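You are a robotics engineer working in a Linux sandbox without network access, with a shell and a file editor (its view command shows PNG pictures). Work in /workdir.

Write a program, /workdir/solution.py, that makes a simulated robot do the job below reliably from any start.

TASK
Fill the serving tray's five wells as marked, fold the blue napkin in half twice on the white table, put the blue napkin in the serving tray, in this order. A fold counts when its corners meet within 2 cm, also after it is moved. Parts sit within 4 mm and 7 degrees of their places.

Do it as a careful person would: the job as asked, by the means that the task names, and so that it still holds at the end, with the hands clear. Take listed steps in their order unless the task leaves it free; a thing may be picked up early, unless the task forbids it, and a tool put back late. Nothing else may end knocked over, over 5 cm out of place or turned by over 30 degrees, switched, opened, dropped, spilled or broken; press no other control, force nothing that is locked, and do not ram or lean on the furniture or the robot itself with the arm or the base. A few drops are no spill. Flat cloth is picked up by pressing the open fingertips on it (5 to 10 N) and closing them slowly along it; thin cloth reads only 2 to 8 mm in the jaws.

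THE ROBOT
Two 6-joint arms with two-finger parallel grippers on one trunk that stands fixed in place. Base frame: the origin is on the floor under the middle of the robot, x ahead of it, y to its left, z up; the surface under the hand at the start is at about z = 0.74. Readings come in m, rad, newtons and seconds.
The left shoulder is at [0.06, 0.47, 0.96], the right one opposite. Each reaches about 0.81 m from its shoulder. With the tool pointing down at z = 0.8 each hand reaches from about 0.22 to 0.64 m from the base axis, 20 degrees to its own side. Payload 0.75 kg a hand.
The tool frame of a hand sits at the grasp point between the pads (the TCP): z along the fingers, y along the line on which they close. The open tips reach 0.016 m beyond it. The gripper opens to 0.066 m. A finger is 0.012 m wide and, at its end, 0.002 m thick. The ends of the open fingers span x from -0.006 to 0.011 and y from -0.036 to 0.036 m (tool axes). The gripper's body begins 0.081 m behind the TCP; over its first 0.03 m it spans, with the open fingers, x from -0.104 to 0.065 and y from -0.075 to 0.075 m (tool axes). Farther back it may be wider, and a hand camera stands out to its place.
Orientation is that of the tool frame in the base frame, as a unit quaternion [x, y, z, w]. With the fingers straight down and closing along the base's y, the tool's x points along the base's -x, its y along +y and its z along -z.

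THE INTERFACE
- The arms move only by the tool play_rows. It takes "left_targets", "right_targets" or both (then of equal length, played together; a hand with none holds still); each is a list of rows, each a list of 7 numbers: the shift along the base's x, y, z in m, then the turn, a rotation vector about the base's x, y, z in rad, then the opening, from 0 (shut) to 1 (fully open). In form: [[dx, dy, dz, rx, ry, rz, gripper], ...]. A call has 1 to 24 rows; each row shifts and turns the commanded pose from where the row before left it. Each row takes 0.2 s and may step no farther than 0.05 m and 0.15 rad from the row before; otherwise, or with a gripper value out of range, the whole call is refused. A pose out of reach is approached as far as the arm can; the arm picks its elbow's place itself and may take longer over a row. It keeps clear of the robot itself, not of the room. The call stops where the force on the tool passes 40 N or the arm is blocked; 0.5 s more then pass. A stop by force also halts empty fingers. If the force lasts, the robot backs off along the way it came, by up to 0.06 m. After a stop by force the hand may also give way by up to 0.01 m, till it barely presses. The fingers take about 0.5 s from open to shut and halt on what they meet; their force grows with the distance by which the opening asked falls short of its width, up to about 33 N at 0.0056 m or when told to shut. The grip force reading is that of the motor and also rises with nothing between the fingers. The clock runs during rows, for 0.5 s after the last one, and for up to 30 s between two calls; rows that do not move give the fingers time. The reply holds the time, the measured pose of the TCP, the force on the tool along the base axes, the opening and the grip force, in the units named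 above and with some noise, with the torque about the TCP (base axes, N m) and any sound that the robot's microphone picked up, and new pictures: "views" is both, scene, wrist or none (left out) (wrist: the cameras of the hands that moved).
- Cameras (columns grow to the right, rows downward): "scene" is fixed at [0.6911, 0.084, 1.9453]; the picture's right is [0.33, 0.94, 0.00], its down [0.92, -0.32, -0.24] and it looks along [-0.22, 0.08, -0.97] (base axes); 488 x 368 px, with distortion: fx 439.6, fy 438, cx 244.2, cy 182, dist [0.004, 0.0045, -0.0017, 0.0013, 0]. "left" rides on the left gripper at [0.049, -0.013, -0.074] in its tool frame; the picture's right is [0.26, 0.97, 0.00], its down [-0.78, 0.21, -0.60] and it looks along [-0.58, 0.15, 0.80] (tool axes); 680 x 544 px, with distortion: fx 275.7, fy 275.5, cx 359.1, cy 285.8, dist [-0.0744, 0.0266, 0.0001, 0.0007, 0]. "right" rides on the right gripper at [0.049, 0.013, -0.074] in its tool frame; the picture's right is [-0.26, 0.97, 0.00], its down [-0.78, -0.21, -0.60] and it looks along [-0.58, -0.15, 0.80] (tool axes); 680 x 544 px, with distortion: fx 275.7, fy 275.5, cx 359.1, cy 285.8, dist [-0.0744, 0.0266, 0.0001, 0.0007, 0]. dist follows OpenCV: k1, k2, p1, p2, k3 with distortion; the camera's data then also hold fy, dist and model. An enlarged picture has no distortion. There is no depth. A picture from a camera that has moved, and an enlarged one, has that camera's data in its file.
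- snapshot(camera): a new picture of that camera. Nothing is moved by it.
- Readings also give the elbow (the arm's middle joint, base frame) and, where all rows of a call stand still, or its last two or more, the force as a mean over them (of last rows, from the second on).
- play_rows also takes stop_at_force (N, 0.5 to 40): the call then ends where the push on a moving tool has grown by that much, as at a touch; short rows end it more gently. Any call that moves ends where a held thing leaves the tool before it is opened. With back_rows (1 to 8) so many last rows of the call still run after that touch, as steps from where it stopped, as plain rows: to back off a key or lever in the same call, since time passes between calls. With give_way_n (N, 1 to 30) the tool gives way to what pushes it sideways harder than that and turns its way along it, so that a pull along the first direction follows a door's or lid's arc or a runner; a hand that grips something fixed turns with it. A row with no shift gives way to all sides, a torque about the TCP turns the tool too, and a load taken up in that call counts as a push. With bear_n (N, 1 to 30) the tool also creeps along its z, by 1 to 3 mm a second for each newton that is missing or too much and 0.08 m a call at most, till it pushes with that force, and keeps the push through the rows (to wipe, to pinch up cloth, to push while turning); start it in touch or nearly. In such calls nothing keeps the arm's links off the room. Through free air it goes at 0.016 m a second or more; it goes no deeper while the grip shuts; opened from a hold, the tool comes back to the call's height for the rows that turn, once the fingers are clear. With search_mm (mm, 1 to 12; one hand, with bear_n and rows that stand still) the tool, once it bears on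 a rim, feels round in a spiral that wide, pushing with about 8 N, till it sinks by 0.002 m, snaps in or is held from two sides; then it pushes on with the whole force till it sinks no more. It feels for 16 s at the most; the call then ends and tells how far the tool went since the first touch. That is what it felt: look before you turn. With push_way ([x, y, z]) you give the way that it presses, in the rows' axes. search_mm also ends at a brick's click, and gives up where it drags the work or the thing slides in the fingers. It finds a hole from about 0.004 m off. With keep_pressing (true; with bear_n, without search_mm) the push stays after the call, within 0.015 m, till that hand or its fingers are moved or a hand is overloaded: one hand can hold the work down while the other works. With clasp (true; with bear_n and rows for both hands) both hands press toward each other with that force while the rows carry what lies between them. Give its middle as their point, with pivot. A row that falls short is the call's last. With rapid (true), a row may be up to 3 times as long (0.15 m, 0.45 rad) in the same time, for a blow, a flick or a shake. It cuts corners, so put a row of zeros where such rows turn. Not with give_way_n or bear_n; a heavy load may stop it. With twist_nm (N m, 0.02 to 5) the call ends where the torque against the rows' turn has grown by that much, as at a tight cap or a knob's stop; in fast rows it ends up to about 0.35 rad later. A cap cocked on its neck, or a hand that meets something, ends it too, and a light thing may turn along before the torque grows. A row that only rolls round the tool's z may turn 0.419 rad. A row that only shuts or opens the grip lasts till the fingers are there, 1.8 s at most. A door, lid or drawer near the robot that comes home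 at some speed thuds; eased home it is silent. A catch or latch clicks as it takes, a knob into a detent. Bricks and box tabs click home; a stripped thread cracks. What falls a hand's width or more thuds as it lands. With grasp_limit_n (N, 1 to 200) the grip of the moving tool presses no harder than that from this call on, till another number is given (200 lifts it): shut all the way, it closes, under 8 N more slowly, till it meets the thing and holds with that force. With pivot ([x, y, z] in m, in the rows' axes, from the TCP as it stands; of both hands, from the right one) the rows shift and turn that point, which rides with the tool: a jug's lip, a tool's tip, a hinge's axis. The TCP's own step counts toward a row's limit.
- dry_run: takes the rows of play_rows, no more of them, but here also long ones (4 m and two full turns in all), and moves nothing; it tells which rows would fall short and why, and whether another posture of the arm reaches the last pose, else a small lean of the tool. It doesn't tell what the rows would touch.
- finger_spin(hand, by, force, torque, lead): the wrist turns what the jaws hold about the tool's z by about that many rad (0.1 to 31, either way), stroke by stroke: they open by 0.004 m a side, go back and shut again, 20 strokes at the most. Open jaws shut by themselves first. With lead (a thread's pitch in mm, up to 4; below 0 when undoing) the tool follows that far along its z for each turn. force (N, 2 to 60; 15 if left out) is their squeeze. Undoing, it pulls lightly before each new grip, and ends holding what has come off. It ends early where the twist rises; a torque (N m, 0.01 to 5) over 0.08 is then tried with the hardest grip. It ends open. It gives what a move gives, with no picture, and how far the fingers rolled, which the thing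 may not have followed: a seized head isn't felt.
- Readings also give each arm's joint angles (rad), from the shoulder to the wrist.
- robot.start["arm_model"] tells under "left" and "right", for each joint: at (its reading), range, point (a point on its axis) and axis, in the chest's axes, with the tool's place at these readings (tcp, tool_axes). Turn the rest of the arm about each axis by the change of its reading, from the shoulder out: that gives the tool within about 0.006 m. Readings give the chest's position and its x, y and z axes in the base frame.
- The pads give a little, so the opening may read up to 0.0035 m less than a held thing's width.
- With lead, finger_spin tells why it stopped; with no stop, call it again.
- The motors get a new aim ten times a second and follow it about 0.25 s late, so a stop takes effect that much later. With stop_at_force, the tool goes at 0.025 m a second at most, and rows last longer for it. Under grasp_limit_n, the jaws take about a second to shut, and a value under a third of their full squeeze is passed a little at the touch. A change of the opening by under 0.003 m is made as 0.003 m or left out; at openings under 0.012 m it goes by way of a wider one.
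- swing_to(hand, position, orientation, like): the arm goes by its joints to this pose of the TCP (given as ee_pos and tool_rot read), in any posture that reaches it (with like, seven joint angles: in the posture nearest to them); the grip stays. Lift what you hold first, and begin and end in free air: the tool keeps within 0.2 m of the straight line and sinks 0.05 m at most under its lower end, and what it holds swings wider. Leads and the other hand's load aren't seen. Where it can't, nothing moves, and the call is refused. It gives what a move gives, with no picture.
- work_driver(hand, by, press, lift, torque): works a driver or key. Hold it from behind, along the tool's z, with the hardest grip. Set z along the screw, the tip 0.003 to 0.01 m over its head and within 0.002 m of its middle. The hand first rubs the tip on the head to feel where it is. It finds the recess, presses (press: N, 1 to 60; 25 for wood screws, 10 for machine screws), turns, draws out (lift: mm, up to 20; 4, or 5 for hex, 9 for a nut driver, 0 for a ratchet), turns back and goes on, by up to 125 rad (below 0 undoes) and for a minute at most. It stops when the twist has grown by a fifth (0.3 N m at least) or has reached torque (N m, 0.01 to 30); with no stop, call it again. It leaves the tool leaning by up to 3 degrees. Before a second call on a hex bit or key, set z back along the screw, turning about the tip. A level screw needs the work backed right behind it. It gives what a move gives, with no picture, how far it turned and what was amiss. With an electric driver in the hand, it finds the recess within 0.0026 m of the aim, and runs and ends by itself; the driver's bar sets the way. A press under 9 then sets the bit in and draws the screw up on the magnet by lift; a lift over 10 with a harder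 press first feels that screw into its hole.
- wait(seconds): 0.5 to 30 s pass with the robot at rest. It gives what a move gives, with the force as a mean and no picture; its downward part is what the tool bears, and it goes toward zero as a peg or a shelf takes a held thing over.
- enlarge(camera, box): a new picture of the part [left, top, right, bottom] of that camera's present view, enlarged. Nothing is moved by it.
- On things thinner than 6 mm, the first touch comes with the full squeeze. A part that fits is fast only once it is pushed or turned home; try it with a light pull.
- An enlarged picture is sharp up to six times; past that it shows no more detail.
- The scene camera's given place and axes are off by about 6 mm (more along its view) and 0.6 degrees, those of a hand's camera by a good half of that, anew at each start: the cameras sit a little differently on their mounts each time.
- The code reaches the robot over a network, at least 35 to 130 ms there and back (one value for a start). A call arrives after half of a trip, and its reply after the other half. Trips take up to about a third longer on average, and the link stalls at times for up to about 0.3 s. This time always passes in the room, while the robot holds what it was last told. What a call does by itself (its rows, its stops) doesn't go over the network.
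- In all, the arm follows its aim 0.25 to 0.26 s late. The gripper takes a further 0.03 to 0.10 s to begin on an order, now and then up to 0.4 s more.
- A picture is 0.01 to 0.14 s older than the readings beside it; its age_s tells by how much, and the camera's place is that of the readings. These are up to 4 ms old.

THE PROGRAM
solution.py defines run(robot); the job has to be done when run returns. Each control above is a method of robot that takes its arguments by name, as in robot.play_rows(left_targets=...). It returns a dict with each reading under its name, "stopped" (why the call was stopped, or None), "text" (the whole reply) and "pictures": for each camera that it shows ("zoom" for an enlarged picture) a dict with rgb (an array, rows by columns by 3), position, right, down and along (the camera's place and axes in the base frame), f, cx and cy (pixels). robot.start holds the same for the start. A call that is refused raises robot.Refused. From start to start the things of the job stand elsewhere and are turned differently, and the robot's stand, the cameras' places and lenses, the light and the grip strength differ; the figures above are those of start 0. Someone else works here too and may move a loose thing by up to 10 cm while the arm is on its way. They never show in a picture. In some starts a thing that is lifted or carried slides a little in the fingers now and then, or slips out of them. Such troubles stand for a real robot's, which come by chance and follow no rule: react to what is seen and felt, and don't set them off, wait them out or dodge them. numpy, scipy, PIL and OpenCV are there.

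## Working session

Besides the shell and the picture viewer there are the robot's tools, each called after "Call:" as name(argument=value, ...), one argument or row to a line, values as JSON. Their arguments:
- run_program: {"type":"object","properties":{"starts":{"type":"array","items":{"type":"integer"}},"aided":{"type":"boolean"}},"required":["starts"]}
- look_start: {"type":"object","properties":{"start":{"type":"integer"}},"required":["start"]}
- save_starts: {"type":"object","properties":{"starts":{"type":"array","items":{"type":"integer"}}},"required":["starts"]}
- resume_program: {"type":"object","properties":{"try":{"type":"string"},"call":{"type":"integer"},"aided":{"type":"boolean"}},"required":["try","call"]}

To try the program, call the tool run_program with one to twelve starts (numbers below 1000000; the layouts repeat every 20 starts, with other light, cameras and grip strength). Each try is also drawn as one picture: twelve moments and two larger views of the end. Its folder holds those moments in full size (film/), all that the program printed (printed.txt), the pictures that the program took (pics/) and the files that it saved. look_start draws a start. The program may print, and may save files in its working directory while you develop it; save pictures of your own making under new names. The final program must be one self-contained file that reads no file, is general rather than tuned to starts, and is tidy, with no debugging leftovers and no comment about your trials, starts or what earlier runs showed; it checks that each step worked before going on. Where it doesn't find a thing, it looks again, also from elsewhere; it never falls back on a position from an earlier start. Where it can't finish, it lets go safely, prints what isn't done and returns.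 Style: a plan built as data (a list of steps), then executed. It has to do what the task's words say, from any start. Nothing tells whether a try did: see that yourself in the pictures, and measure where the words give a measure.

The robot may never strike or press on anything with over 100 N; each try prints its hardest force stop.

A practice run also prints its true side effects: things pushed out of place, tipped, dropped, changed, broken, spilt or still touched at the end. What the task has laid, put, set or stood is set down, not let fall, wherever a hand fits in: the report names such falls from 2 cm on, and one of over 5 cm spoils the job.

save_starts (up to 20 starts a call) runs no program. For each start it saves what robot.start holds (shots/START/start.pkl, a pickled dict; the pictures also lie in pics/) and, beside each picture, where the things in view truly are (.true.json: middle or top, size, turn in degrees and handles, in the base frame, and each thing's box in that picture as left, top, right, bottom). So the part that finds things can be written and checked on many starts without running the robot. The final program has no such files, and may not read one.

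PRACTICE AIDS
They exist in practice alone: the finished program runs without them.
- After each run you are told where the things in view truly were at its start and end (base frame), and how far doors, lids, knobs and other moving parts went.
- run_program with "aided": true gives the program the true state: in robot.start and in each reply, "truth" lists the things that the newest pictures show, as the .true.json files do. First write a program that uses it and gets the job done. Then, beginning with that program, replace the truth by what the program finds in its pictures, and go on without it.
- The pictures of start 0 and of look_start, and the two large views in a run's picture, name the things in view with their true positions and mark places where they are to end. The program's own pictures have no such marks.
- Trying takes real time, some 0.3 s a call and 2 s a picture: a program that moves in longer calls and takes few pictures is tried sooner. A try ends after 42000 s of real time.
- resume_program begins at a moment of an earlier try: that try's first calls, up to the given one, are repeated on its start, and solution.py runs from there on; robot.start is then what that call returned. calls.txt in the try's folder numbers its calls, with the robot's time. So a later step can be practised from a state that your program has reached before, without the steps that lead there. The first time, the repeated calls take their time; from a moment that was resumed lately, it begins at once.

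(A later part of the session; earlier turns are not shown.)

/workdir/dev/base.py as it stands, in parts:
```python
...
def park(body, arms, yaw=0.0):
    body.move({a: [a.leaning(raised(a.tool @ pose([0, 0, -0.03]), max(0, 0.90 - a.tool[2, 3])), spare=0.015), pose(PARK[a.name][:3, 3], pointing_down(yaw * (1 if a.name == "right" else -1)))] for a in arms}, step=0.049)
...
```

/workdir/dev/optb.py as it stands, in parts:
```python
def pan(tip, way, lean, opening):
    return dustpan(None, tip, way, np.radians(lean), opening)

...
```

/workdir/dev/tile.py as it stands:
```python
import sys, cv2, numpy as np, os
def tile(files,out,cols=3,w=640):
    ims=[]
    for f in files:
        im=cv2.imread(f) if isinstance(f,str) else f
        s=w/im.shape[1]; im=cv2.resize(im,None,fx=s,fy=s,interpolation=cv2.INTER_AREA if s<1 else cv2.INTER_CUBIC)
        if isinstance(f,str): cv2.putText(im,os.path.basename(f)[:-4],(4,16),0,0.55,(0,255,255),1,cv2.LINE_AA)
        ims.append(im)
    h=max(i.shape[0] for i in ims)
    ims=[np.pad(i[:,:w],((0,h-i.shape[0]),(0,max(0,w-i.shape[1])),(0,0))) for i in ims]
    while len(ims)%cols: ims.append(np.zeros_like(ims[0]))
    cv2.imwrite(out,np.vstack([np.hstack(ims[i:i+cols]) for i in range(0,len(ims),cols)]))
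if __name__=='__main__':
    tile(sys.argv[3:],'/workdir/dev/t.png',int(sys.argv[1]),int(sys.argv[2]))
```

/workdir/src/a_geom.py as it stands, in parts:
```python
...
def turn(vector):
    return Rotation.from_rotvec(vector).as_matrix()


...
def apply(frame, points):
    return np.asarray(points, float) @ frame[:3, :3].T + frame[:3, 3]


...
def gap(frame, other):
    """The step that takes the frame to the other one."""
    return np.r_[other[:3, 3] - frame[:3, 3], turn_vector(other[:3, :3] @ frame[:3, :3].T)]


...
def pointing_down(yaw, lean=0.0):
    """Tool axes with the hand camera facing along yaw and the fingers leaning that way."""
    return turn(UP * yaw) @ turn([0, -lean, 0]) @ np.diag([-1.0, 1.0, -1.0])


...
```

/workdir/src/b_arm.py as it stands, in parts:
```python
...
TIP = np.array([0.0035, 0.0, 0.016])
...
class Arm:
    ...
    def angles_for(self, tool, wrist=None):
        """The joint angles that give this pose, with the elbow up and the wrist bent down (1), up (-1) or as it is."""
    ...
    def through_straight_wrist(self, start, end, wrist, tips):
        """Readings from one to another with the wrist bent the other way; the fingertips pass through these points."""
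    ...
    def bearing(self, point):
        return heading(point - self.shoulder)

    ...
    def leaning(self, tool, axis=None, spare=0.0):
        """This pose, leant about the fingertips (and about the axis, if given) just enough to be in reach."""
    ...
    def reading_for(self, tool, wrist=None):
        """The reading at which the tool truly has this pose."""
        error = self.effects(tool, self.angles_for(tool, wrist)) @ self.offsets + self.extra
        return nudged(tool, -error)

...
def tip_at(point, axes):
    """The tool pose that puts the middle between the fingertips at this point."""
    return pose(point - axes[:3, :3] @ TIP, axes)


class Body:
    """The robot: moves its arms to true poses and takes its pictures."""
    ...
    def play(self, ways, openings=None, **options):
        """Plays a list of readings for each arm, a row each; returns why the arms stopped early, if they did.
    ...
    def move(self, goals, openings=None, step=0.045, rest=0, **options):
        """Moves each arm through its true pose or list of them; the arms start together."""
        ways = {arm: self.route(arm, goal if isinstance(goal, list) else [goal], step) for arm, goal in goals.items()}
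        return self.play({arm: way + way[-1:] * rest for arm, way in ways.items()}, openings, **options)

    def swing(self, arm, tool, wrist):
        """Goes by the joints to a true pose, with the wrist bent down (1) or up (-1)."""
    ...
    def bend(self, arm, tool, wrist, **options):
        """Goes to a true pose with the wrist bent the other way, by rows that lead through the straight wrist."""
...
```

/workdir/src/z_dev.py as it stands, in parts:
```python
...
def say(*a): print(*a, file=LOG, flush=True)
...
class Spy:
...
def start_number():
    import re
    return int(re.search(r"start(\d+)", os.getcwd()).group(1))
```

```bash
cd /workdir && cat src/c_cloth_see.py; cat dev/sum.py dev/pic.py dev/pic2.py dev/build.sh; cat dev/layouts.txt
```

```text
# ---------------------------------------------------------------- seeing the napkin

CLOTH_Z = TABLE_Z + 0.0015
CHECK_LOOK = (0.85, 0.52, 0.17, 0.25)
CHECK_PITCH, STRIPE, CHECKS = 0.0603, 0.0133, 6
HALF_SIDE = CHECKS * CHECK_PITCH / 2
WORK_AREA = ((0.16, -0.42), (0.86, 0.62))


class Map:
    """A picture redrawn as seen from straight above, on a level plane; rows run along x and columns along y."""

    def __init__(self, view, low, high, height, cell=0.001):
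        self.low, self.cell, self.height = np.array(low[:2], float), cell, height
        axes = [np.arange(a, b, cell) for a, b in zip(low[:2], high[:2])]
        self.points = grid(*axes, [height]).reshape(len(axes[0]), len(axes[1]), 3)
        pixels = view.project(self.points)
        self.seen = view.sees(pixels, 0)
        self.rgb = view.colour(pixels, 0.5) * self.seen[..., None]
        bright = self.rgb[self.seen] if self.seen.any() else np.ones((1, 3))
        self.white = np.median(bright[bright.min(1) >= np.percentile(bright.min(1), 85)], 0)
        self.shade = self.rgb / np.maximum(self.white, 1)

    def place(self, columns_rows):
        cells = np.asarray(columns_rows, float).reshape(-1, 2)[:, ::-1]
        return np.c_[self.low + cells * self.cell, np.full(len(cells), self.height)]

    def cells(self, points):
        return ((np.asarray(points)[..., :2] - self.low) / self.cell)[..., ::-1]

    def blueness(self):
        red, _, blue = np.moveaxis(self.shade, -1, 0)
        return (blue - red) / (blue + red + 0.1)


def check_edges(plan):
    """The outlines of the napkin's dark squares."""
    dark = plan.blueness() > 0.27
    red = cv2.GaussianBlur(plan.shade[..., 0], (0, 0), 0.8)
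    slope = np.stack(np.gradient(cv2.GaussianBlur(red, (0, 0), 1.2))[::-1], -1)
    edges = Edges()
    for outline in cv2.findContours(dark.astype(np.uint8), cv2.RETR_LIST, cv2.CHAIN_APPROX_NONE)[0]:
        if cv2.contourArea(outline) * plan.cell ** 2 < 4e-4:
            continue
        cells = outline[::8, 0].astype(np.float32)
        outward = unit(sample(slope, cells))
        offsets = np.arange(-4, 4.1, 0.25)
        rise = np.maximum(np.gradient(sample(red, cells[:, None] + outward[:, None] * offsets[:, None]), axis=1), 0)
        weights = np.maximum(rise - 0.5 * rise.max(1, keepdims=True), 0) + 1e-9
        cells = cells + outward * ((weights * offsets).sum(1) / weights.sum(1))[:, None]
        across = np.c_[outward[:, ::-1], np.zeros(len(cells))]
        edges += Edges(plan.place(cells), np.cross(UP, across), [CHECK_LOOK] * len(cells))[rise.sum(1) > 0.2]
    return edges


def flat(point, yaw):
    """A frame on the table."""
    return pose([point[0], point[1], TABLE_Z], turn(UP * yaw))


def rigid_fit(points, places):
    """The level shift and turn that take the points closest to the places."""
    a, b = points - points.mean(0), places - places.mean(0)
    rotation = turn(UP * np.arctan2(np.cross(a, b)[:, 2].sum(), (a * b)[:, :2].sum()))
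    return pose(places.mean(0) - rotation @ points.mean(0), rotation)


class Cloth:
    """What a picture shows of the napkin: its outline, the middles of its whole dark squares, and their edges."""

    def __init__(self, view, height=CLOTH_Z, area=WORK_AREA):
        self.plan = plan = Map(view, *area, height)
        self.blue = blue = cv2.GaussianBlur(plan.blueness(), (0, 0), 1.0) * (plan.shade[..., 2] > 0.3)
        cloth = cv2.morphologyEx((blue > 0.045).astype(np.uint8), cv2.MORPH_CLOSE, np.ones((5, 5)))
        labels, count = ndimage.label(cv2.morphologyEx(cloth, cv2.MORPH_OPEN, np.ones((3, 3))))
        darks = ndimage.sum(blue > 0.27, labels, np.arange(count + 1))
        if darks[1:].max(initial=0) * plan.cell ** 2 < 0.003:
            raise Trouble("the napkin is not in sight")
        mask = ndimage.binary_fill_holes(labels == 1 + darks[1:].argmax())
        self.outline = plan.place(cv2.findContours(mask.astype(np.uint8), cv2.RETR_EXTERNAL, cv2.CHAIN_APPROX_NONE)[0][0])
        self.share = mask.sum() * plan.cell ** 2 / (2 * HALF_SIDE) ** 2
        self.edges = check_edges(plan)
        red = cv2.GaussianBlur(plan.shade[..., 0], (0, 0), 0.8)
        dark = mask & (red < (np.median(red[mask & (blue > 0.27)]) + np.median(red[mask & (blue < 0.2)])) / 2)
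        dark = cv2.morphologyEx(dark.astype(np.uint8), cv2.MORPH_OPEN, np.ones((7, 7)))
        _, _, stats, middles = cv2.connectedComponentsWithStats(dark)
        sizes = stats[:, cv2.CC_STAT_AREA] * (plan.cell / (CHECK_PITCH - STRIPE)) ** 2
        self.squares = plan.place(middles[(sizes > 0.8) & (sizes < 1.25)])

    def box(self):
        """The frame of the smallest rectangle round the outline, turned by 45 degrees at most, and its sides."""
        corners = cv2.boxPoints(cv2.minAreaRect(self.outline[:, :2].astype(np.float32)))
        frame = flat(corners.mean(0), wrap(4 * heading(corners[1] - corners[0])) / 4)
        return frame, np.ptp(apply(inverse(frame), self.outline), axis=0)[:2]

    def blueness_at(self, points):
        return sample(self.blue, self.plan.cells(points))


class Weave:
    """The napkin's own shape, taken while it lies open: where its threads run, in a frame at its middle."""

    def __init__(self, cloth):
        frame, _ = cloth.box()
        if len(cloth.squares) < 30:
            raise Trouble("the napkin is not seen lying open")
        local = apply(inverse(frame), cloth.squares)[:, :2]
        index = np.round((local - (local.min(0) + local.max(0)) / 2) / CHECK_PITCH - 0.5) + 0.5
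        self.threads = np.c_[index * CHECK_PITCH, np.zeros(len(index))]
        for axis, way in enumerate(np.eye(3)[:2]):
            beyond = [cloth.squares[index[:, axis] * side > 2] + side * CHECK_PITCH / 2 * frame[:3, axis] for side in (-1, 1)]
            low, high = (np.median(cloth.blueness_at(points)) for points in beyond)
            self.threads += np.sign(low - high) * STRIPE / 2 * way
        self.frame = rigid_fit(self.threads, cloth.squares)
        self.squares = apply(inverse(self.frame), cloth.squares)
        nearness = self.nearness(self.threads)
        self.weights = np.linalg.solve(nearness + 0.01 * np.eye(len(nearness)), self.squares - self.threads)

    def nearness(self, threads):
        distances = np.linalg.norm(np.reshape(threads, (-1, 1, 3)) - self.threads, axis=2)
        return np.exp(-0.5 * (distances / 0.08) ** 2)

    def at(self, along, across):
        """Where the point that far from the middle, counted along the threads, lies in the napkin's frame."""
        threads = np.stack(np.broadcast_arrays(along, across, 0.0), -1)
        return threads + (self.nearness(threads) @ self.weights).reshape(threads.shape)

    def top_layer(self, cloth, guess, uppermost):
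        """The napkin's frame as it lies for the part that is uppermost (a test on thread places), from a guess."""
        own = self.squares[uppermost(self.threads)]
        for reach in (0.029, 0.015, 0.006):
            distances = np.linalg.norm(apply(guess, own)[:, None] - cloth.squares, axis=2)
            matched = distances.min(1, initial=1) < reach
            if matched.sum() < max(2, len(own) / 2):
                raise Trouble("the napkin's top layer does not lie flat")
            guess = rigid_fit(own[matched], cloth.squares[distances.argmin(1)[matched]])
        return guess
import sys,re,glob
run=sys.argv[1]; pat=sys.argv[2] if len(sys.argv)>2 else '.'; 
for d in sorted(glob.glob(f'/workdir/runs/{run}_start*'),key=lambda x:int(x.split('start')[-1])):
    s=d.split('start')[-1]
    if len(sys.argv)>3 and s not in sys.argv[3].split(','): continue
    print('==',s)
    for l in open(d+'/log.txt'):
        if re.search(pat,l):
            m=re.match(r'\s*NAPKIN (.*?) (\[\[.*\]\]) (\S+) (\S+) d03.*d13 (.*)',l)
            if m:
                c=eval(m.group(2)); print('  ',m.group(1).ljust(8),' '.join('%d,%d,%d'%(p[0],p[1],p[2]-740) for p in c),'| d',*m.group(5).split()[:2])
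            else: print('  ',l.strip()[:230])
"""usage: pic.py COLS WIDTH run:starts:kind:indices ...   e.g. 007:3,4:zoom:-1"""
import sys, glob, os, cv2; sys.path.insert(0,'/workdir/dev')
from tile import tile
if os.path.exists('/workdir/dev/t.png'): os.remove('/workdir/dev/t.png')
ims=[]
for a in sys.argv[3:]:
    run,starts,kinds,idx=a.split(':')
    for s in starts.split(','):
      for kind in kinds.split(','):
        d=glob.glob(f'/workdir/runs/{run}_start{s}*')
        d=[x for x in d if x.endswith(f'start{s}')] or d
        fs=sorted(glob.glob(d[0]+f'/pics/*_{kind}.png'))
        for i in (range(len(fs)) if idx=='all' else map(int,idx.split(','))):
            if not -len(fs)<=i<len(fs): continue
            im=cv2.imread(fs[i]); im=cv2.LUT(im,((__import__('numpy').arange(256)/255)**0.8*255).astype('uint8')); cv2.putText(im,f's{s} {os.path.basename(fs[i])[:-4]}',(4,24),0,0.8*im.shape[1]/680,(0,255,255),2,cv2.LINE_AA); ims.append(im)
tile(ims,'/workdir/dev/t.png',int(sys.argv[1]),int(sys.argv[2]))
"""usage: pic2.py COLS WIDTH run:start:kind:call,call ... (pictures by call number, nearest at or after)"""
import sys, glob, os, cv2, numpy as np; sys.path.insert(0,'/workdir/dev')
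from tile import tile
ims=[]
for a in sys.argv[3:]:
    run,starts,kind,idx=a.split(':')
    for s in starts.split(','):
        fs=sorted(glob.glob(f'/workdir/runs/{run}_start{s}/pics/*_{kind}.png'))
        for i in map(int,idx.split(',')):
            f=[x for x in fs if int(os.path.basename(x)[:3])>=i][0]
            im=cv2.LUT(cv2.imread(f),((np.arange(256)/255)**0.8*255).astype('uint8')); cv2.putText(im,f's{s} {os.path.basename(f)[:-4]}',(4,24),0,0.8*im.shape[1]/680,(0,255,255),2,cv2.LINE_AA); ims.append(im)
tile(ims,'/workdir/dev/t.png',int(sys.argv[1]),int(sys.argv[2]))
#!/bin/bash
cd /workdir; cat src/[a-y]_*.py src/z_dev.py "$@" > solution.py; python3 -m py_compile solution.py
== 0 [0.342, 0.2883, 0.9901] [0.3507, 0.0002, 0.9515] [0.6911 0.084  1.9453] [-0.0001, -0.0001, 0.9601]
   serving tray [0.568, 0.34, 0.756] [0.3, 0.33, 0.032] 86.0
   juice glass [0.585, 0.424, 0.786] [0.056, 0.055, 0.08] 86.0
   green dip pot [0.676, 0.372, 0.769] [0.05, 0.049, 0.046] 86.0
   yellow butter pot [0.668, 0.272, 0.767] [0.043, 0.042, 0.042] 86.0
   white salt shaker [0.571, 0.245, 0.773] [0.027, 0.027, 0.055] 86.0
   black pepper shaker [0.578, 0.329, 0.773] [0.027, 0.027, 0.055] 86.0
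   blue napkin [[0.261, 0.169], [0.259, -0.194], [0.62, -0.203], [0.622, 0.161]]
   white table [0.52, 0.13, 0.74] [0.9, 0.61] -90.0
   serving tray [0.61, 0.337, 0.746] [0.282, 0.23] 86.0
== 1 [0.3359, 0.3741, 1.0646] [0.3499, 0.0191, 0.9498] [ 0.3015 -0.1402  1.9244] [0.0001, 0.0001, 0.9601]
   serving tray [0.503, 0.396, 0.756] [0.3, 0.33, 0.032] -98.0
   juice glass [0.481, 0.313, 0.786] [0.056, 0.055, 0.08] -98.0
   green dip pot [0.393, 0.371, 0.769] [0.05, 0.049, 0.046] -98.0
   yellow butter pot [0.407, 0.47, 0.767] [0.043, 0.042, 0.042] -98.0
   white salt shaker [0.506, 0.492, 0.773] [0.027, 0.027, 0.055] -98.0
   black pepper shaker [0.494, 0.407, 0.773] [0.027, 0.027, 0.055] -98.0
   blue napkin [[0.329, 0.131], [0.28, -0.227], [0.633, -0.286], [0.685, 0.074]]
   white table [0.52, 0.13, 0.74] [0.9, 0.61] -90.0
   serving tray [0.462, 0.402, 0.746] [0.282, 0.23] -98.0
== 2 [0.3782, 0.4308, 1.0434] [0.286, 0.0175, 0.9517] [0.5134 0.2635 1.963 ] [0.0001, 0.0001, 0.9598]
   serving tray [0.565, 0.343, 0.756] [0.3, 0.33, 0.032] -88.0
   juice glass [0.557, 0.258, 0.786] [0.056, 0.055, 0.08] -88.0
   green dip pot [0.461, 0.3, 0.769] [0.05, 0.049, 0.046] -88.0
   yellow butter pot [0.458, 0.4, 0.767] [0.043, 0.042, 0.042] -88.0
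   white salt shaker [0.552, 0.438, 0.773] [0.027, 0.027, 0.055] -88.0
   black pepper shaker [0.554, 0.353, 0.773] [0.027, 0.027, 0.055] -88.0
   blue napkin [[0.27, 0.125], [0.247, -0.237], [0.606, -0.266], [0.628, 0.096]]
   white table [0.52, 0.13, 0.74] [0.9, 0.61] -90.0
   serving tray [0.523, 0.342, 0.746] [0.282, 0.23] -88.0
== 3 [0.3305, 0.3938, 1.0613] [0.3504, 0.0209, 0.9506] [0.6681 0.3598 1.9353] [-0.0002, 0.0001, 0.96]
   serving tray [0.558, 0.372, 0.756] [0.3, 0.33, 0.032] -77.0
   juice glass [0.567, 0.287, 0.786] [0.056, 0.055, 0.08] -77.0
   green dip pot [0.464, 0.31, 0.769] [0.05, 0.049, 0.046] -77.0
   yellow butter pot [0.442, 0.408, 0.767] [0.043, 0.042, 0.042] -77.0
   white salt shaker [0.527, 0.463, 0.773] [0.027, 0.027, 0.055] -77.0
   black pepper shaker [0.546, 0.38, 0.773] [0.027, 0.027, 0.055] -77.0
   blue napkin [[0.311, 0.169], [0.309, -0.194], [0.67, -0.203], [0.672, 0.161]]
   white table [0.57, 0.13, 0.74] [0.9, 0.61] -90.0
   serving tray [0.517, 0.363, 0.746] [0.282, 0.23] -77.0
== 4 [0.3701, 0.4297, 1.0421] [0.2856, 0.0211, 0.9506] [0.6278 0.298  1.9524] [0.0, -0.0, 0.96]
   serving tray [0.465, 0.354, 0.756] [0.3, 0.33, 0.032] -94.0
   juice glass [0.45, 0.27, 0.786] [0.056, 0.055, 0.08] -94.0
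   green dip pot [0.358, 0.321, 0.769] [0.05, 0.049, 0.046] -94.0
   yellow butter pot [0.364, 0.421, 0.767] [0.043, 0.042, 0.042] -94.0
   white salt shaker [0.461, 0.45, 0.773] [0.027, 0.027, 0.055] -94.0
   black pepper shaker [0.456, 0.365, 0.773] [0.027, 0.027, 0.055] -94.0
   blue napkin [[0.269, 0.152], [0.318, -0.206], [0.675, -0.165], [0.626, 0.194]]
   white table [0.57, 0.13, 0.74] [0.9, 0.61] -90.0
   serving tray [0.424, 0.357, 0.746] [0.282, 0.23] -94.0
== 5 [0.3494, 0.4601, 1.0271] [0.2874, -0.0085, 1.0427] [ 0.6568 -0.2424  1.8938] [-0.0002, -0.0001, 0.96]
   serving tray [0.476, 0.392, 0.756] [0.3, 0.33, 0.032] 81.0
   juice glass [0.499, 0.475, 0.786] [0.056, 0.055, 0.08] 81.0
   green dip pot [0.586, 0.416, 0.769] [0.05, 0.049, 0.046] 81.0
   yellow butter pot [0.57, 0.317, 0.767] [0.043, 0.042, 0.042] 81.0
   white salt shaker [0.471, 0.297, 0.773] [0.027, 0.027, 0.055] 81.0
   black pepper shaker [0.484, 0.381, 0.773] [0.027, 0.027, 0.055] 81.0
   blue napkin [[0.296, 0.136], [0.293, -0.227], [0.653, -0.236], [0.656, 0.127]]
   white table [0.57, 0.13, 0.74] [0.9, 0.61] -90.0
   serving tray [0.517, 0.386, 0.746] [0.282, 0.23] 81.0
== 6 [0.3118, 0.4845, 1.0278] [0.3501, 0.0129, 0.9501] [0.2981 0.3618 1.9432] [0.0, 0.0001, 0.9601]
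   serving tray [0.495, 0.377, 0.756] [0.3, 0.33, 0.032] -93.0
   juice glass [0.481, 0.293, 0.786] [0.056, 0.055, 0.08] -93.0
   green dip pot [0.388, 0.342, 0.769] [0.05, 0.049, 0.046] -93.0
   yellow butter pot [0.392, 0.442, 0.767] [0.043, 0.042, 0.042] -93.0
   white salt shaker [0.489, 0.472, 0.773] [0.027, 0.027, 0.055] -93.0
   black pepper shaker [0.485, 0.387, 0.773] [0.027, 0.027, 0.055] -93.0
   blue napkin [[0.271, 0.231], [0.298, -0.131], [0.656, -0.11], [0.628, 0.22]]
   white table [0.52, 0.18, 0.74] [0.9, 0.61] -90.0
   serving tray [0.453, 0.379, 0.746] [0.282, 0.23] -93.0
   red screw cap [0.28, -0.378, 0.757] [0.029, 0.029, 0.034] 0.0
== 7 [0.3109, 0.321, 1.0698] [0.3505, 0.0011, 0.9509] [ 0.7376 -0.1585  1.9061] [0.0, -0.0001, 0.96]
   serving tray [0.461, 0.385, 0.756] [0.3, 0.33, 0.032] 177.0
   juice glass [0.377, 0.399, 0.786] [0.056, 0.055, 0.08] 177.0
   green dip pot [0.427, 0.492, 0.769] [0.05, 0.049, 0.046] 177.0
   yellow butter pot [0.526, 0.487, 0.767] [0.043, 0.042, 0.042] 177.0
   white salt shaker [0.557, 0.39, 0.773] [0.027, 0.027, 0.055] 177.0
   black pepper shaker [0.472, 0.394, 0.773] [0.027, 0.027, 0.055] 177.0
   blue napkin [[0.306, 0.119], [0.288, -0.244], [0.647, -0.268], [0.665, 0.094]]
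   white table [0.57, 0.13, 0.74] [0.9, 0.61] -90.0
   serving tray [0.463, 0.426, 0.746] [0.282, 0.23] 177.0
== 8 [0.3156, 0.4193, 1.0563] [0.35, 0.0104, 0.9503] [0.5872 0.0518 1.9642] [-0.0002, 0.0001, 0.9599]
   serving tray [0.453, 0.354, 0.756] [0.3, 0.33, 0.032] -94.0
   juice glass [0.437, 0.27, 0.786] [0.056, 0.055, 0.08] -94.0
   green dip pot [0.346, 0.321, 0.769] [0.05, 0.049, 0.046] -94.0
   yellow butter pot [0.352, 0.421, 0.767] [0.043, 0.042, 0.042] -94.0
   white salt shaker [0.449, 0.45, 0.773] [0.027, 0.027, 0.055] -94.0
   black pepper shaker [0.444, 0.365, 0.773] [0.027, 0.027, 0.055] -94.0
   blue napkin [[0.265, 0.126], [0.219, -0.234], [0.575, -0.287], [0.621, 0.074]]
   white table [0.52, 0.08, 0.74] [0.9, 0.61] -90.0
   serving tray [0.412, 0.357, 0.746] [0.282, 0.23] -94.0
== 9 [0.4067, 0.4346, 0.9996] [0.2856, 0.0188, 0.9503] [0.1754 0.0447 1.9332] [-0.0002, 0.0, 0.96]
   serving tray [0.446, 0.347, 0.756] [0.3, 0.33, 0.032] -91.0
   juice glass [0.434, 0.262, 0.786] [0.056, 0.055, 0.08] -91.0
   green dip pot [0.34, 0.309, 0.769] [0.05, 0.049, 0.046] -91.0
   yellow butter pot [0.342, 0.409, 0.767] [0.043, 0.042, 0.042] -91.0
   white salt shaker [0.438, 0.442, 0.773] [0.027, 0.027, 0.055] -91.0
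   black pepper shaker [0.436, 0.357, 0.773] [0.027, 0.027, 0.055] -91.0
   blue napkin [[0.293, 0.095], [0.264, -0.267], [0.623, -0.302], [0.651, 0.06]]
   white table [0.52, 0.08, 0.74] [0.9, 0.61] -90.0
   serving tray [0.405, 0.348, 0.746] [0.282, 0.23] -91.0
== 10 [0.3641, 0.3921, 1.0829] [0.2862, -0.0341, 1.0395] [ 0.5682 -0.0052  1.9618] [0.0, -0.0002, 0.96]
   serving tray [0.608, 0.373, 0.756] [0.3, 0.33, 0.032] -12.0
   juice glass [0.69, 0.347, 0.786] [0.056, 0.055, 0.08] -12.0
   green dip pot [0.627, 0.263, 0.769] [0.05, 0.049, 0.046] -12.0
   yellow butter pot [0.529, 0.283, 0.767] [0.043, 0.042, 0.042] -12.0
   white salt shaker [0.513, 0.383, 0.773] [0.027, 0.027, 0.055] -12.0
   black pepper shaker [0.597, 0.366, 0.773] [0.027, 0.027, 0.055] -12.0
   blue napkin [[0.336, 0.132], [0.309, -0.229], [0.667, -0.263], [0.695, 0.099]]
   white table [0.57, 0.13, 0.74] [0.9, 0.61] -90.0
   serving tray [0.6, 0.333, 0.746] [0.282, 0.23] -12.0
== 11 [0.3384, 0.3831, 0.9776] [0.2835, 0.0371, 0.9512] [0.558  0.5104 1.9151] [0.0001, -0.0002, 0.96]
   serving tray [0.527, 0.384, 0.756] [0.3, 0.33, 0.032] 85.0
   juice glass [0.544, 0.468, 0.786] [0.056, 0.055, 0.08] 85.0
   green dip pot [0.635, 0.415, 0.769] [0.05, 0.049, 0.046] 85.0
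   yellow butter pot [0.627, 0.316, 0.767] [0.043, 0.042, 0.042] 85.0
   white salt shaker [0.529, 0.289, 0.773] [0.027, 0.027, 0.055] 85.0
   black pepper shaker [0.536, 0.373, 0.773] [0.027, 0.027, 0.055] 85.0
   blue napkin [[0.259, 0.158], [0.308, -0.202], [0.665, -0.159], [0.616, 0.201]]
   white table [0.52, 0.18, 0.74] [0.9, 0.61] -90.0
   serving tray [0.569, 0.381, 0.746] [0.282, 0.23] 85.0
== 12 [0.3798, 0.4669, 1.0677] [0.3504, 0.0192, 0.9503] [0.3365 0.0962 1.9654] [-0.0002, -0.0, 0.9601]
   serving tray [0.477, 0.351, 0.756] [0.3, 0.33, 0.032] -92.0
   juice glass [0.464, 0.266, 0.786] [0.056, 0.055, 0.08] -92.0
   green dip pot [0.37, 0.315, 0.769] [0.05, 0.049, 0.046] -92.0
   yellow butter pot [0.374, 0.415, 0.767] [0.043, 0.042, 0.042] -92.0
   white salt shaker [0.47, 0.446, 0.773] [0.027, 0.027, 0.055] -92.0
   black pepper shaker [0.467, 0.361, 0.773] [0.027, 0.027, 0.055] -92.0
   blue napkin [[0.232, 0.016], [0.311, -0.338], [0.664, -0.266], [0.585, 0.088]]
   white table [0.52, 0.08, 0.74] [0.9, 0.61] -90.0
   serving tray [0.435, 0.353, 0.746] [0.282, 0.23] -92.0
== 13 [0.376, 0.4387, 0.9795] [0.2852, 0.0229, 0.9514] [ 0.4885 -0.04    1.9494] [0.0001, -0.0001, 0.9601]
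   serving tray [0.611, 0.399, 0.756] [0.3, 0.33, 0.032] 2.0
   juice glass [0.696, 0.392, 0.786] [0.056, 0.055, 0.08] 2.0
   green dip pot [0.655, 0.296, 0.769] [0.05, 0.049, 0.046] 2.0
   yellow butter pot [0.555, 0.292, 0.767] [0.043, 0.042, 0.042] 2.0
   white salt shaker [0.516, 0.385, 0.773] [0.027, 0.027, 0.055] 2.0
   black pepper shaker [0.601, 0.388, 0.773] [0.027, 0.027, 0.055] 2.0
   blue napkin [[0.254, 0.178], [0.245, -0.185], [0.605, -0.201], [0.614, 0.162]]
   white table [0.52, 0.18, 0.74] [0.9, 0.61] -90.0
   serving tray [0.612, 0.357, 0.746] [0.282, 0.23] 2.0
== 14 [0.3571, 0.444, 1.0838] [0.3501, -0.0014, 0.9517] [ 0.3746 -0.1177  1.9401] [-0.0001, 0.0001, 0.96]
   serving tray [0.528, 0.38, 0.756] [0.3, 0.33, 0.032] -174.0
   juice glass [0.442, 0.38, 0.786] [0.056, 0.055, 0.08] -174.0
   green dip pot [0.476, 0.48, 0.769] [0.05, 0.049, 0.046] -174.0
   yellow butter pot [0.576, 0.491, 0.767] [0.043, 0.042, 0.042] -174.0
   white salt shaker [0.621, 0.4, 0.773] [0.027, 0.027, 0.055] -174.0
   black pepper shaker [0.537, 0.391, 0.773] [0.027, 0.027, 0.055] -174.0
   blue napkin [[0.232, 0.123], [0.268, -0.239], [0.627, -0.209], [0.59, 0.152]]
   white table [0.52, 0.13, 0.74] [0.9, 0.61] -90.0
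   serving tray [0.523, 0.421, 0.746] [0.282, 0.23] -174.0
== 15 [0.3644, 0.3788, 1.0688] [0.2873, -0.0065, 1.0334] [ 0.586  -0.1852  1.9212] [-0.0001, -0.0, 0.9599]
   serving tray [0.538, 0.354, 0.756] [0.3, 0.33, 0.032] 87.0
   juice glass [0.553, 0.438, 0.786] [0.056, 0.055, 0.08] 87.0
   green dip pot [0.645, 0.388, 0.769] [0.05, 0.049, 0.046] 87.0
   yellow butter pot [0.639, 0.288, 0.767] [0.043, 0.042, 0.042] 87.0
   white salt shaker [0.543, 0.258, 0.773] [0.027, 0.027, 0.055] 87.0
   black pepper shaker [0.547, 0.343, 0.773] [0.027, 0.027, 0.055] 87.0
   blue napkin [[0.311, 0.169], [0.309, -0.194], [0.67, -0.203], [0.672, 0.161]]
   white table [0.57, 0.13, 0.74] [0.9, 0.61] -90.0
   serving tray [0.579, 0.351, 0.746] [0.282, 0.23] 87.0
== 16 [0.3742, 0.4656, 1.0813] [0.2853, 0.0247, 0.9815] [0.6329 0.0483 1.9547] [0.0001, -0.0, 0.96]
   serving tray [0.528, 0.376, 0.756] [0.3, 0.33, 0.032] -81.0
   juice glass [0.53, 0.291, 0.786] [0.056, 0.055, 0.08] -81.0
   green dip pot [0.43, 0.321, 0.769] [0.05, 0.049, 0.046] -81.0
   yellow butter pot [0.415, 0.42, 0.767] [0.043, 0.042, 0.042] -81.0
   white salt shaker [0.504, 0.469, 0.773] [0.027, 0.027, 0.055] -81.0
   black pepper shaker [0.516, 0.385, 0.773] [0.027, 0.027, 0.055] -81.0
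   blue napkin [[0.287, 0.13], [0.25, -0.231], [0.607, -0.275], [0.644, 0.086]]
   white table [0.52, 0.13, 0.74] [0.9, 0.61] -90.0
   serving tray [0.487, 0.37, 0.746] [0.282, 0.23] -81.0
== 17 [0.4112, 0.3631, 1.0729] [0.3502, 0.0142, 0.9509] [ 0.6087 -0.0817  1.9458] [0.0, 0.0, 0.9599]
   serving tray [0.561, 0.351, 0.756] [0.3, 0.33, 0.032] 78.0
   juice glass [0.588, 0.432, 0.786] [0.056, 0.055, 0.08] 78.0
   green dip pot [0.672, 0.369, 0.769] [0.05, 0.049, 0.046] 78.0
   yellow butter pot [0.652, 0.271, 0.767] [0.043, 0.042, 0.042] 78.0
   white salt shaker [0.552, 0.256, 0.773] [0.027, 0.027, 0.055] 78.0
   black pepper shaker [0.569, 0.339, 0.773] [0.027, 0.027, 0.055] 78.0
   blue napkin [[0.311, 0.169], [0.309, -0.194], [0.67, -0.203], [0.672, 0.161]]
   white table [0.57, 0.13, 0.74] [0.9, 0.61] -90.0
   serving tray [0.602, 0.343, 0.746] [0.282, 0.23] 78.0
== 18 [0.3973, 0.4342, 1.026] [0.3508, -0.0111, 0.9944] [ 0.7159 -0.0902  1.9287] [-0.0001, 0.0002, 0.9599]
   serving tray [0.462, 0.382, 0.756] [0.3, 0.33, 0.032] -13.0
   juice glass [0.543, 0.354, 0.786] [0.056, 0.055, 0.08] -13.0
   green dip pot [0.478, 0.271, 0.769] [0.05, 0.049, 0.046] -13.0
   yellow butter pot [0.381, 0.293, 0.767] [0.043, 0.042, 0.042] -13.0
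   white salt shaker [0.367, 0.393, 0.773] [0.027, 0.027, 0.055] -13.0
   black pepper shaker [0.45, 0.374, 0.773] [0.027, 0.027, 0.055] -13.0
   blue napkin [[0.293, 0.093], [0.32, -0.269], [0.679, -0.249], [0.652, 0.113]]
   white table [0.57, 0.13, 0.74] [0.9, 0.61] -90.0
   serving tray [0.453, 0.342, 0.746] [0.282, 0.23] -13.0
== 19 [0.4237, 0.3917, 1.0102] [0.3511, 0.0138, 0.951] [0.5872 0.0721 1.9679] [-0.0, 0.0, 0.9598]
   serving tray [0.567, 0.369, 0.756] [0.3, 0.33, 0.032] 71.0
   juice glass [0.604, 0.446, 0.786] [0.056, 0.055, 0.08] 71.0
   green dip pot [0.679, 0.372, 0.769] [0.05, 0.049, 0.046] 71.0
   yellow butter pot [0.646, 0.278, 0.767] [0.043, 0.042, 0.042] 71.0
   white salt shaker [0.545, 0.276, 0.773] [0.027, 0.027, 0.055] 71.0
   black pepper shaker [0.573, 0.356, 0.773] [0.027, 0.027, 0.055] 71.0
   blue napkin [[0.355, 0.141], [0.331, -0.221], [0.69, -0.252], [0.714, 0.11]]
   white table [0.57, 0.13, 0.74] [0.9, 0.61] -90.0
   serving tray [0.606, 0.356, 0.746] [0.282, 0.23] 71.0
```

```bash
cd /workdir && cat > dev/e12.py <<'EOF'
def trial(robot):
    s = start_number(); body = Body(Spy(robot)); L, R = body.left, body.right
    park(body, (L, R), 0.8)
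    for first, beta, y in (((-35, 20, 0.045), (-45, 20, 0.07)), ((-50, 20, 0.05), (-45, 0, 0.05)), ((-55, 10, 0.07), (-40, 10, 0.06)))[s % 3]:
        t = L.leaning(tip_at(np.array([0.57, y, 0.74 + 0.177 + 0.03]), turn([0, -0.13, 0]) @ pointing_down(-np.pi / 2, np.radians(beta))), spare=0.012)
        body.move({L: t}, {L: 0.0}, rest=1)
        end = L.reading_for(pan(np.array([0.385, y, 0.784]), np.radians(first), 44, 0), -1); a, b = apply(L.aim, TIP), apply(end, TIP)
        way = L.through_straight_wrist(L.aim, end, -1, [a + s * (b - a) for s in np.linspace(0, 1, 15)[1:]]); q0 = L.angles; t0 = time.time()
        body.play({L: way + way[-1:]})
        say("BEND", first, beta, y, np.degrees(q0), "->", np.degrees(L.angles), "wanted", np.degrees(L.angles_for(end, -1)), 1e3 * gap(L.reading, end)[:3])
        up = L.leaning(pan(np.array([0.42, y, 0.88]), L.bearing(np.array([0.42, y, 0.88])), 20, 0), spare=0.015)
        if L.angles[4] < 0: body.bend(L, up, 1)
        else: body.swing(L, up, 1)
EOF
dev/build.sh dev/base.py dev/scoop.py dev/ear.py dev/optb.py dev/e12.py
```

```text
(no output)
```

Call:
run_program(
  starts=[0,1,2],
  aided=true,
)

```text
start 0: the program ran to its end; ended at 24 s after 9 calls; force stops 0; side effects: none; picture: runs/024_start0/film.png
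truly, at the start (base frame, m): serving tray middle [0.568, 0.34, 0.756], turned 86.0 degrees; juice glass middle [0.585, 0.424, 0.786], turned 86.0 degrees; green dip pot middle [0.676, 0.372, 0.769], turned 86.0 degrees; yellow butter pot middle [0.668, 0.272, 0.767], turned 86.0 degrees; white salt shaker middle [0.571, 0.245, 0.773], turned 86.0 degrees; black pepper shaker middle [0.578, 0.329, 0.773], turned 86.0 degrees; blue napkin middle [0.445, -0.02, 0.74], its own corners [[0.261, 0.169, 0.741], [0.259, -0.194, 0.741], [0.62, -0.203, 0.741], [0.622, 0.161, 0.741]], 100% lying open; white table top [0.52, 0.13, 0.74], turned -90.0 degrees; serving tray top [0.61, 0.337, 0.746], turned 86.0 degrees
truly, at the end (base frame, m): serving tray middle [0.568, 0.34, 0.756], turned 86.0 degrees; juice glass middle [0.585, 0.424, 0.786], turned 86.0 degrees; green dip pot middle [0.676, 0.372, 0.769], turned 86.0 degrees; yellow butter pot middle [0.668, 0.272, 0.767], turned 86.0 degrees; white salt shaker middle [0.571, 0.245, 0.773], turned 86.0 degrees; black pepper shaker middle [0.578, 0.329, 0.773], turned 86.0 degrees; blue napkin middle [0.445, -0.02, 0.74], its own corners [[0.261, 0.169, 0.741], [0.259, -0.194, 0.741], [0.62, -0.203, 0.741], [0.622, 0.161, 0.741]], 100% lying open; white table top [0.52, 0.13, 0.74], turned -90.0 degrees; serving tray top [0.61, 0.337, 0.746], turned 86.0 degrees; yellow screw cap middle [0.28, -0.493, 0.757], turned 0.0 degrees; blue screw cap middle [0.28, -0.558, 0.757], turned 0.0 degrees; red screw cap middle [0.28, -0.428, 0.757], turned 0.0 degrees; white dripper middle [0.355, -0.501, 0.76], turned 0.0 degrees; white dripper middle [0.355, -0.453, 0.76], turned 0.0 degrees; white dripper middle [0.355, -0.549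, 0.76], turned 0.0 degrees; green screw cap middle [0.28, -0.623, 0.757], turned 0.0 degrees

start 1: the program ran to its end; ended at 24 s after 10 calls; force stops 0; side effects: none; picture: runs/024_start1/film.png
truly, at the start (base frame, m): serving tray middle [0.503, 0.396, 0.756], turned -98.0 degrees; juice glass middle [0.481, 0.313, 0.786], turned -98.0 degrees; green dip pot middle [0.393, 0.371, 0.769], turned -98.0 degrees; yellow butter pot middle [0.407, 0.47, 0.767], turned -98.0 degrees; white salt shaker middle [0.506, 0.492, 0.773], turned -98.0 degrees; black pepper shaker middle [0.494, 0.407, 0.773], turned -98.0 degrees; blue napkin middle [0.485, -0.081, 0.74], its own corners [[0.329, 0.131, 0.741], [0.28, -0.227, 0.741], [0.633, -0.286, 0.741], [0.685, 0.074, 0.741]], 100% lying open; white table top [0.52, 0.13, 0.74], turned -90.0 degrees; serving tray top [0.462, 0.402, 0.746], turned -98.0 degrees
truly, at the end (base frame, m): serving tray middle [0.503, 0.396, 0.756], turned -98.0 degrees; juice glass middle [0.481, 0.313, 0.786], turned -98.0 degrees; green dip pot middle [0.393, 0.371, 0.769], turned -98.0 degrees; yellow butter pot middle [0.407, 0.47, 0.767], turned -98.0 degrees; white salt shaker middle [0.506, 0.492, 0.773], turned -98.0 degrees; black pepper shaker middle [0.494, 0.407, 0.773], turned -98.0 degrees; blue napkin middle [0.485, -0.081, 0.74], its own corners [[0.329, 0.131, 0.741], [0.28, -0.227, 0.741], [0.633, -0.286, 0.741], [0.685, 0.074, 0.741]], 100% lying open; white table top [0.52, 0.13, 0.74], turned -90.0 degrees; serving tray top [0.462, 0.402, 0.746], turned -98.0 degrees; yellow screw cap middle [0.28, -0.493, 0.757], turned 0.0 degrees; blue screw cap middle [0.28, -0.558, 0.757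], turned 0.0 degrees; red screw cap middle [0.28, -0.428, 0.757], turned 0.0 degrees; white dripper middle [0.355, -0.501, 0.76], turned 0.0 degrees; white dripper middle [0.355, -0.453, 0.76], turned 0.0 degrees; white dripper middle [0.355, -0.549, 0.76], turned 0.0 degrees; green screw cap middle [0.28, -0.623, 0.757], turned 0.0 degrees

start 2: the program ran to its end; ended at 23 s after 12 calls; force stops 0; side effects: none; picture: runs/024_start2/film.png
truly, at the start (base frame, m): serving tray middle [0.565, 0.343, 0.756], turned -88.0 degrees; juice glass middle [0.557, 0.258, 0.786], turned -88.0 degrees; green dip pot middle [0.461, 0.3, 0.769], turned -88.0 degrees; yellow butter pot middle [0.458, 0.4, 0.767], turned -88.0 degrees; white salt shaker middle [0.552, 0.438, 0.773], turned -88.0 degrees; black pepper shaker middle [0.554, 0.353, 0.773], turned -88.0 degrees; blue napkin middle [0.442, -0.074, 0.74], its own corners [[0.27, 0.125, 0.741], [0.247, -0.237, 0.741], [0.606, -0.266, 0.741], [0.628, 0.096, 0.741]], 100% lying open; white table top [0.52, 0.13, 0.74], turned -90.0 degrees; serving tray top [0.523, 0.342, 0.746], turned -88.0 degrees
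truly, at the end (base frame, m): serving tray middle [0.565, 0.343, 0.756], turned -88.0 degrees; juice glass middle [0.557, 0.258, 0.786], turned -88.0 degrees; green dip pot middle [0.461, 0.3, 0.769], turned -88.0 degrees; yellow butter pot middle [0.458, 0.4, 0.767], turned -88.0 degrees; white salt shaker middle [0.552, 0.438, 0.773], turned -88.0 degrees; black pepper shaker middle [0.554, 0.353, 0.773], turned -88.0 degrees; blue napkin middle [0.442, -0.074, 0.74], its own corners [[0.27, 0.125, 0.741], [0.247, -0.237, 0.741], [0.606, -0.266, 0.741], [0.628, 0.096, 0.741]], 100% lying open; white table top [0.52, 0.13, 0.74], turned -90.0 degrees; serving tray top [0.523, 0.342, 0.746], turned -88.0 degrees; yellow screw cap middle [0.28, -0.493, 0.757], turned 0.0 degrees; blue screw cap middle [0.28, -0.558, 0.757], turned 0.0 degrees; red screw cap middle [0.28, -0.428, 0.757], turned 0.0 degrees; white dripper middle [0.355, -0.501, 0.76], turned 0.0 degrees; white dripper middle [0.355, -0.453, 0.76], turned 0.0 degrees; white dripper middle [0.355, -0.549, 0.76], turned 0.0 degrees; green screw cap middle [0.28, -0.623, 0.757], turned 0.0 degrees
```

```bash
cd /workdir; ls runs | tail -3; python3 dev/sum.py 024 '.'
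```

```text
024_start0
024_start1
024_start2
== 0
   [1] t=3.5 (17) | l [ 240.1  557.  1001.9] F[ 2.6 -0.8  1.9] T[ 7. -1. 10.] w66.1 | r [ 239.5 -495.9 1013.7] F[4.1 0.  1.5] T[  6.  -8. -12.] w66.1
   [2] t=7.3 (35) | l [565.4  54.1 954. ] F[-14.8   9.   -2.3] T[-4. -7. 13.] w0.0
   [3] t=10.4 (50) | l [416.7  55.2 821.3] F[ 6.1 -4.6 -5.4] T[ 2. 11. -6.] w0.0 left hand out of reach, approached as far as the arm can: row 12 (row 12: the arm can't take that pose from this posture; short by 0.019 m and 0.087 rad
   [4] t=11.2 (54) | l [416.   55.9 820.3] F[ 5.  -4.8 -4.9] T[-2. 13. -9.] w0.0 left hand out of reach, approached as far as the arm can: row 1 (row 1: the arm can't take that pose from this posture; short by 0.024 m and 0.14 rad)
   [5] t=12.6 (61) | l [371.6  43.7 808.6] F[ 0.9 -1.6  2.2] T[-1.  3. -3.] w0.0
   BEND -35 20 0.045 [ 35.2  44.3  48.4  16.6  57.1 -62.8] -> [  59.9   31.6  109.7   76.9  -16.6 -148.8] wanted [  59.6   33.3  109.4   76.9  -17.3 -148.1] [  2.3   4.8 -13.1]
   [6] t=16.0 (79) | l [407.4  45.7 889.1] F[-0.1  1.  -4.3] T[-6. -5. -7.] w0.0
   bend [  59.6   33.3  109.4   76.9  -17.3 -148.1] [ 50.1  30.3  80.5  -0.2  49.2 -89.5] [ 50.5  30.8  80.5   0.7  50.  -90.7] 13
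   [7] t=18.2 (89) | l [561.4  70.1 964.2] F[-13.3   9.   -3.3] T[  3. -16.  -6.] w0.0
   [8] t=21.9 (109) | l [375.6  72.4 808.3] F[ 0.5 -2.2  3.1] T[ 10.   7. -10.] w0.0
   BEND -45 20 0.07 [ 34.8  42.   49.6  14.2  60.1 -62.6] -> [  53.7   28.5  116.5   29.7  -11.  -113.8] wanted [  53.8   30.1  116.5   31.3  -12.  -114.4] [ -0.9   3.  -12.8]
   [9] t=24.3 (120) | l [407.5  70.3 890.9] F[-0.8  0.7 -4.1] T[-12.  -3.  -6.] w0.0
   bend [  53.8   30.1  116.5   31.3  -12.  -114.4] [ 48.4  26.9  86.3  -0.3  46.8 -89.4] [ 48.8  27.2  86.3   0.9  47.7 -91. ] 8
== 1
   [1] t=3.6 (15) | l [ 240.   557.7 1002.7] F[4.1 0.3 1.2] T[ 2. 10.  6.] w66.0 | r [ 240.  -497.5 1008.7] F[ 4.3 -0.5  2.1] T[  2. -10. -11.] w66.0
   [2] t=7.2 (31) | l [563.   60.4 952.7] F[-13.3   9.4  -2.2] T[ 6. -7. -1.] w0.0
   [3] t=10.5 (46) | l [399.8  59.8 809.9] F[ 4.6 -3.2 -2.1] T[ 3. 10. -5.] w0.0 left hand out of reach, approached as far as the arm can: row 13 (row 13: the arm can't take that pose from this posture; short by 0.015 m and 0.07 rad)
   [4] t=11.4 (50) | l [398.3  61.1 807.9] F[ 4.2 -3.7 -4.3] T[ 2.  6. -5.] w0.0 left hand out of reach, approached as far as the arm can: row 1 (row 1: the arm can't take that pose from this posture; short by 0.022 m and 0.14 rad)
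   [5] t=12.2 (53) | l [397.8  60.8 807.8] F[ 4.2 -2.5 -2.9] T[ 2.  5. -2.] w0.0 left hand out of reach, approached as far as the arm can: row 1 (row 1: the arm can't take that pose from this posture; short by 0.026 m and 0.14 rad)
   BEND -50 20 0.05 [ 34.9  43.2  50.2  16.5  57.1 -63.1] -> [  50.2   30.8  108.2   39.4    1.1 -121.8] wanted [  53.7   31.7  113.    17.    -9.  -104.1] [-22.6  -4.5 -12.3]
   [6] t=14.2 (63) | l [406.4  55.5 876.6] F[-3.3  3.5 -3.2] T[-7. -5. -7.] w0.0
   [7] t=16.5 (73) | l [565.2  46.6 963.4] F[-12.8  12.7  -4.2] T[-10.  -6.  -9.] w0.0
   [8] t=19.6 (87) | l [415.3  57.9 828.7] F[ 4.8 -4.3 -3.2] T[ 8.  6. -5.] w0.0 left hand out of reach, approached as far as the arm can: row 12 (row 12: the arm can't take that pose from this posture; short by 0.009 m and 0.035 rad
   [9] t=21.2 (94) | l [376.3  51.7 806.4] F[ 1.6 -0.2  1.6] T[ 4. 12. -4.] w0.0
   BEND -45 0 0.05 [ 42.3  44.6  45.7  -9.2  57.9 -43.7] -> [  55.6   30.7  112.5   42.4  -10.7 -124.1] wanted [  55.7   31.9  112.5   43.4  -10.9 -125.2] [ -1.6   3.7 -10.9]
   [10] t=23.8 (106) | l [407.6  52.3 884.5] F[-0.4  1.1 -4.5] T[-8. -3. -7.] w0.0
   bend [  55.7   31.9  112.5   43.5  -10.8 -125.4] [ 49.8  29.6  81.7  -0.3  48.7 -89.5] [ 50.2  30.1  82.8   0.3  48.1 -90.2] 9
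== 2
   [1] t=3.3 (16) | l [ 241.7  558.9 1003.3] F[5.5 1.1 2.6] T[-6.  5. 16.] w66.1 | r [ 240.  -497.8 1010.8] F[ 5.3 -0.2  2.2] T[  6. -11. -11.] w66.1
   [2] t=7.0 (34) | l [563.3  77.9 954.1] F[-13.    8.6  -2.9] T[ -4. -11.  10.] w0.0
   [3] t=10.2 (49) | l [406.8  80.  814.4] F[ 5.  -4.9 -2.4] T[ 3. 11.  2.] w0.0 left hand out of reach, approached as far as the arm can: row 12 (row 12: the arm can't take that pose from this posture; short by 0.006 m and 0.017 rad
   [4] t=11.1 (53) | l [406.8  80.5 813.9] F[ 5.9 -5.  -4. ] T[ 6.  9. -1.] w0.0 left hand out of reach, approached as far as the arm can: row 1 (row 1: the arm can't take that pose from this posture; short by 0.019 m and 0.105 rad)
   [5] t=11.9 (56) | l [405.4  80.9 812.9] F[ 5.3 -5.5 -4.1] T[ 5. 12. -3.] w0.0 left hand out of reach, approached as far as the arm can: row 1 (row 1: the arm can't take that pose from this posture; short by 0.029 m and 0.14 rad)
   [6] t=12.7 (60) | l [404.9  80.5 812.9] F[ 5.3 -5.3 -4.3] T[ 4. 10. -3.] w0.0 left hand out of reach, approached as far as the arm can: row 1 (row 1: the arm can't take that pose from this posture; short by 0.03 m and 0.14 rad)
   BEND -55 10 0.07 [ 36.4  41.9  50.7   5.8  59.6 -56.7] -> [  48.    28.9  110.2   35.3    2.  -123.2] wanted [ 49.8  29.9 116.8 -18.6 -11.2 -75.5] [-29.1  -3.4 -17.4]
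   [7] t=14.7 (70) | l [409.   78.4 872.4] F[ 0.   0.  -4.7] T[-3. -5. -6.] w0.0
   [8] t=16.9 (80) | l [564.9  55.7 969.8] F[-13.4  10.9  -2.3] T[-7. -7. -7.] w0.0
   [9] t=19.8 (94) | l [421.6  63.5 837.4] F[ 7.1 -6.9 -5.2] T[ 4.  5. -2.] w0.0 left hand out of reach, approached as far as the arm can: row 11 (row 11: the arm can't take that pose from this posture; short by 0.004 m and 0.017 rad
   [10] t=20.8 (99) | l [418.6  63.9 835.1] F[ 6.7 -5.4 -3.7] T[ 7.  9. -3.] w0.0 left hand out of reach, approached as far as the arm can: row 1 (row 1: the arm can't take that pose from this posture; short by 0.022 m and 0.07 rad)
   [11] t=21.7 (104) | l [417.5  64.3 834.2] F[ 6.4 -5.  -4.2] T[13.  4. -7.] w0.0 left hand out of reach, approached as far as the arm can: row 1 (row 1: the arm can't take that pose from this posture; short by 0.038 m and 0.14 rad)
   [12] t=22.5 (108) | l [416.6  65.2 833.1] F[ 5.8 -5.6 -4.3] T[12.  8. -7.] w0.0 left hand out of reach, approached as far as the arm can: row 1 (row 1: the arm can't take that pose from this posture; short by 0.035 m and 0.14 rad)
   TROUBLE a pose is out of the arm's reach
```

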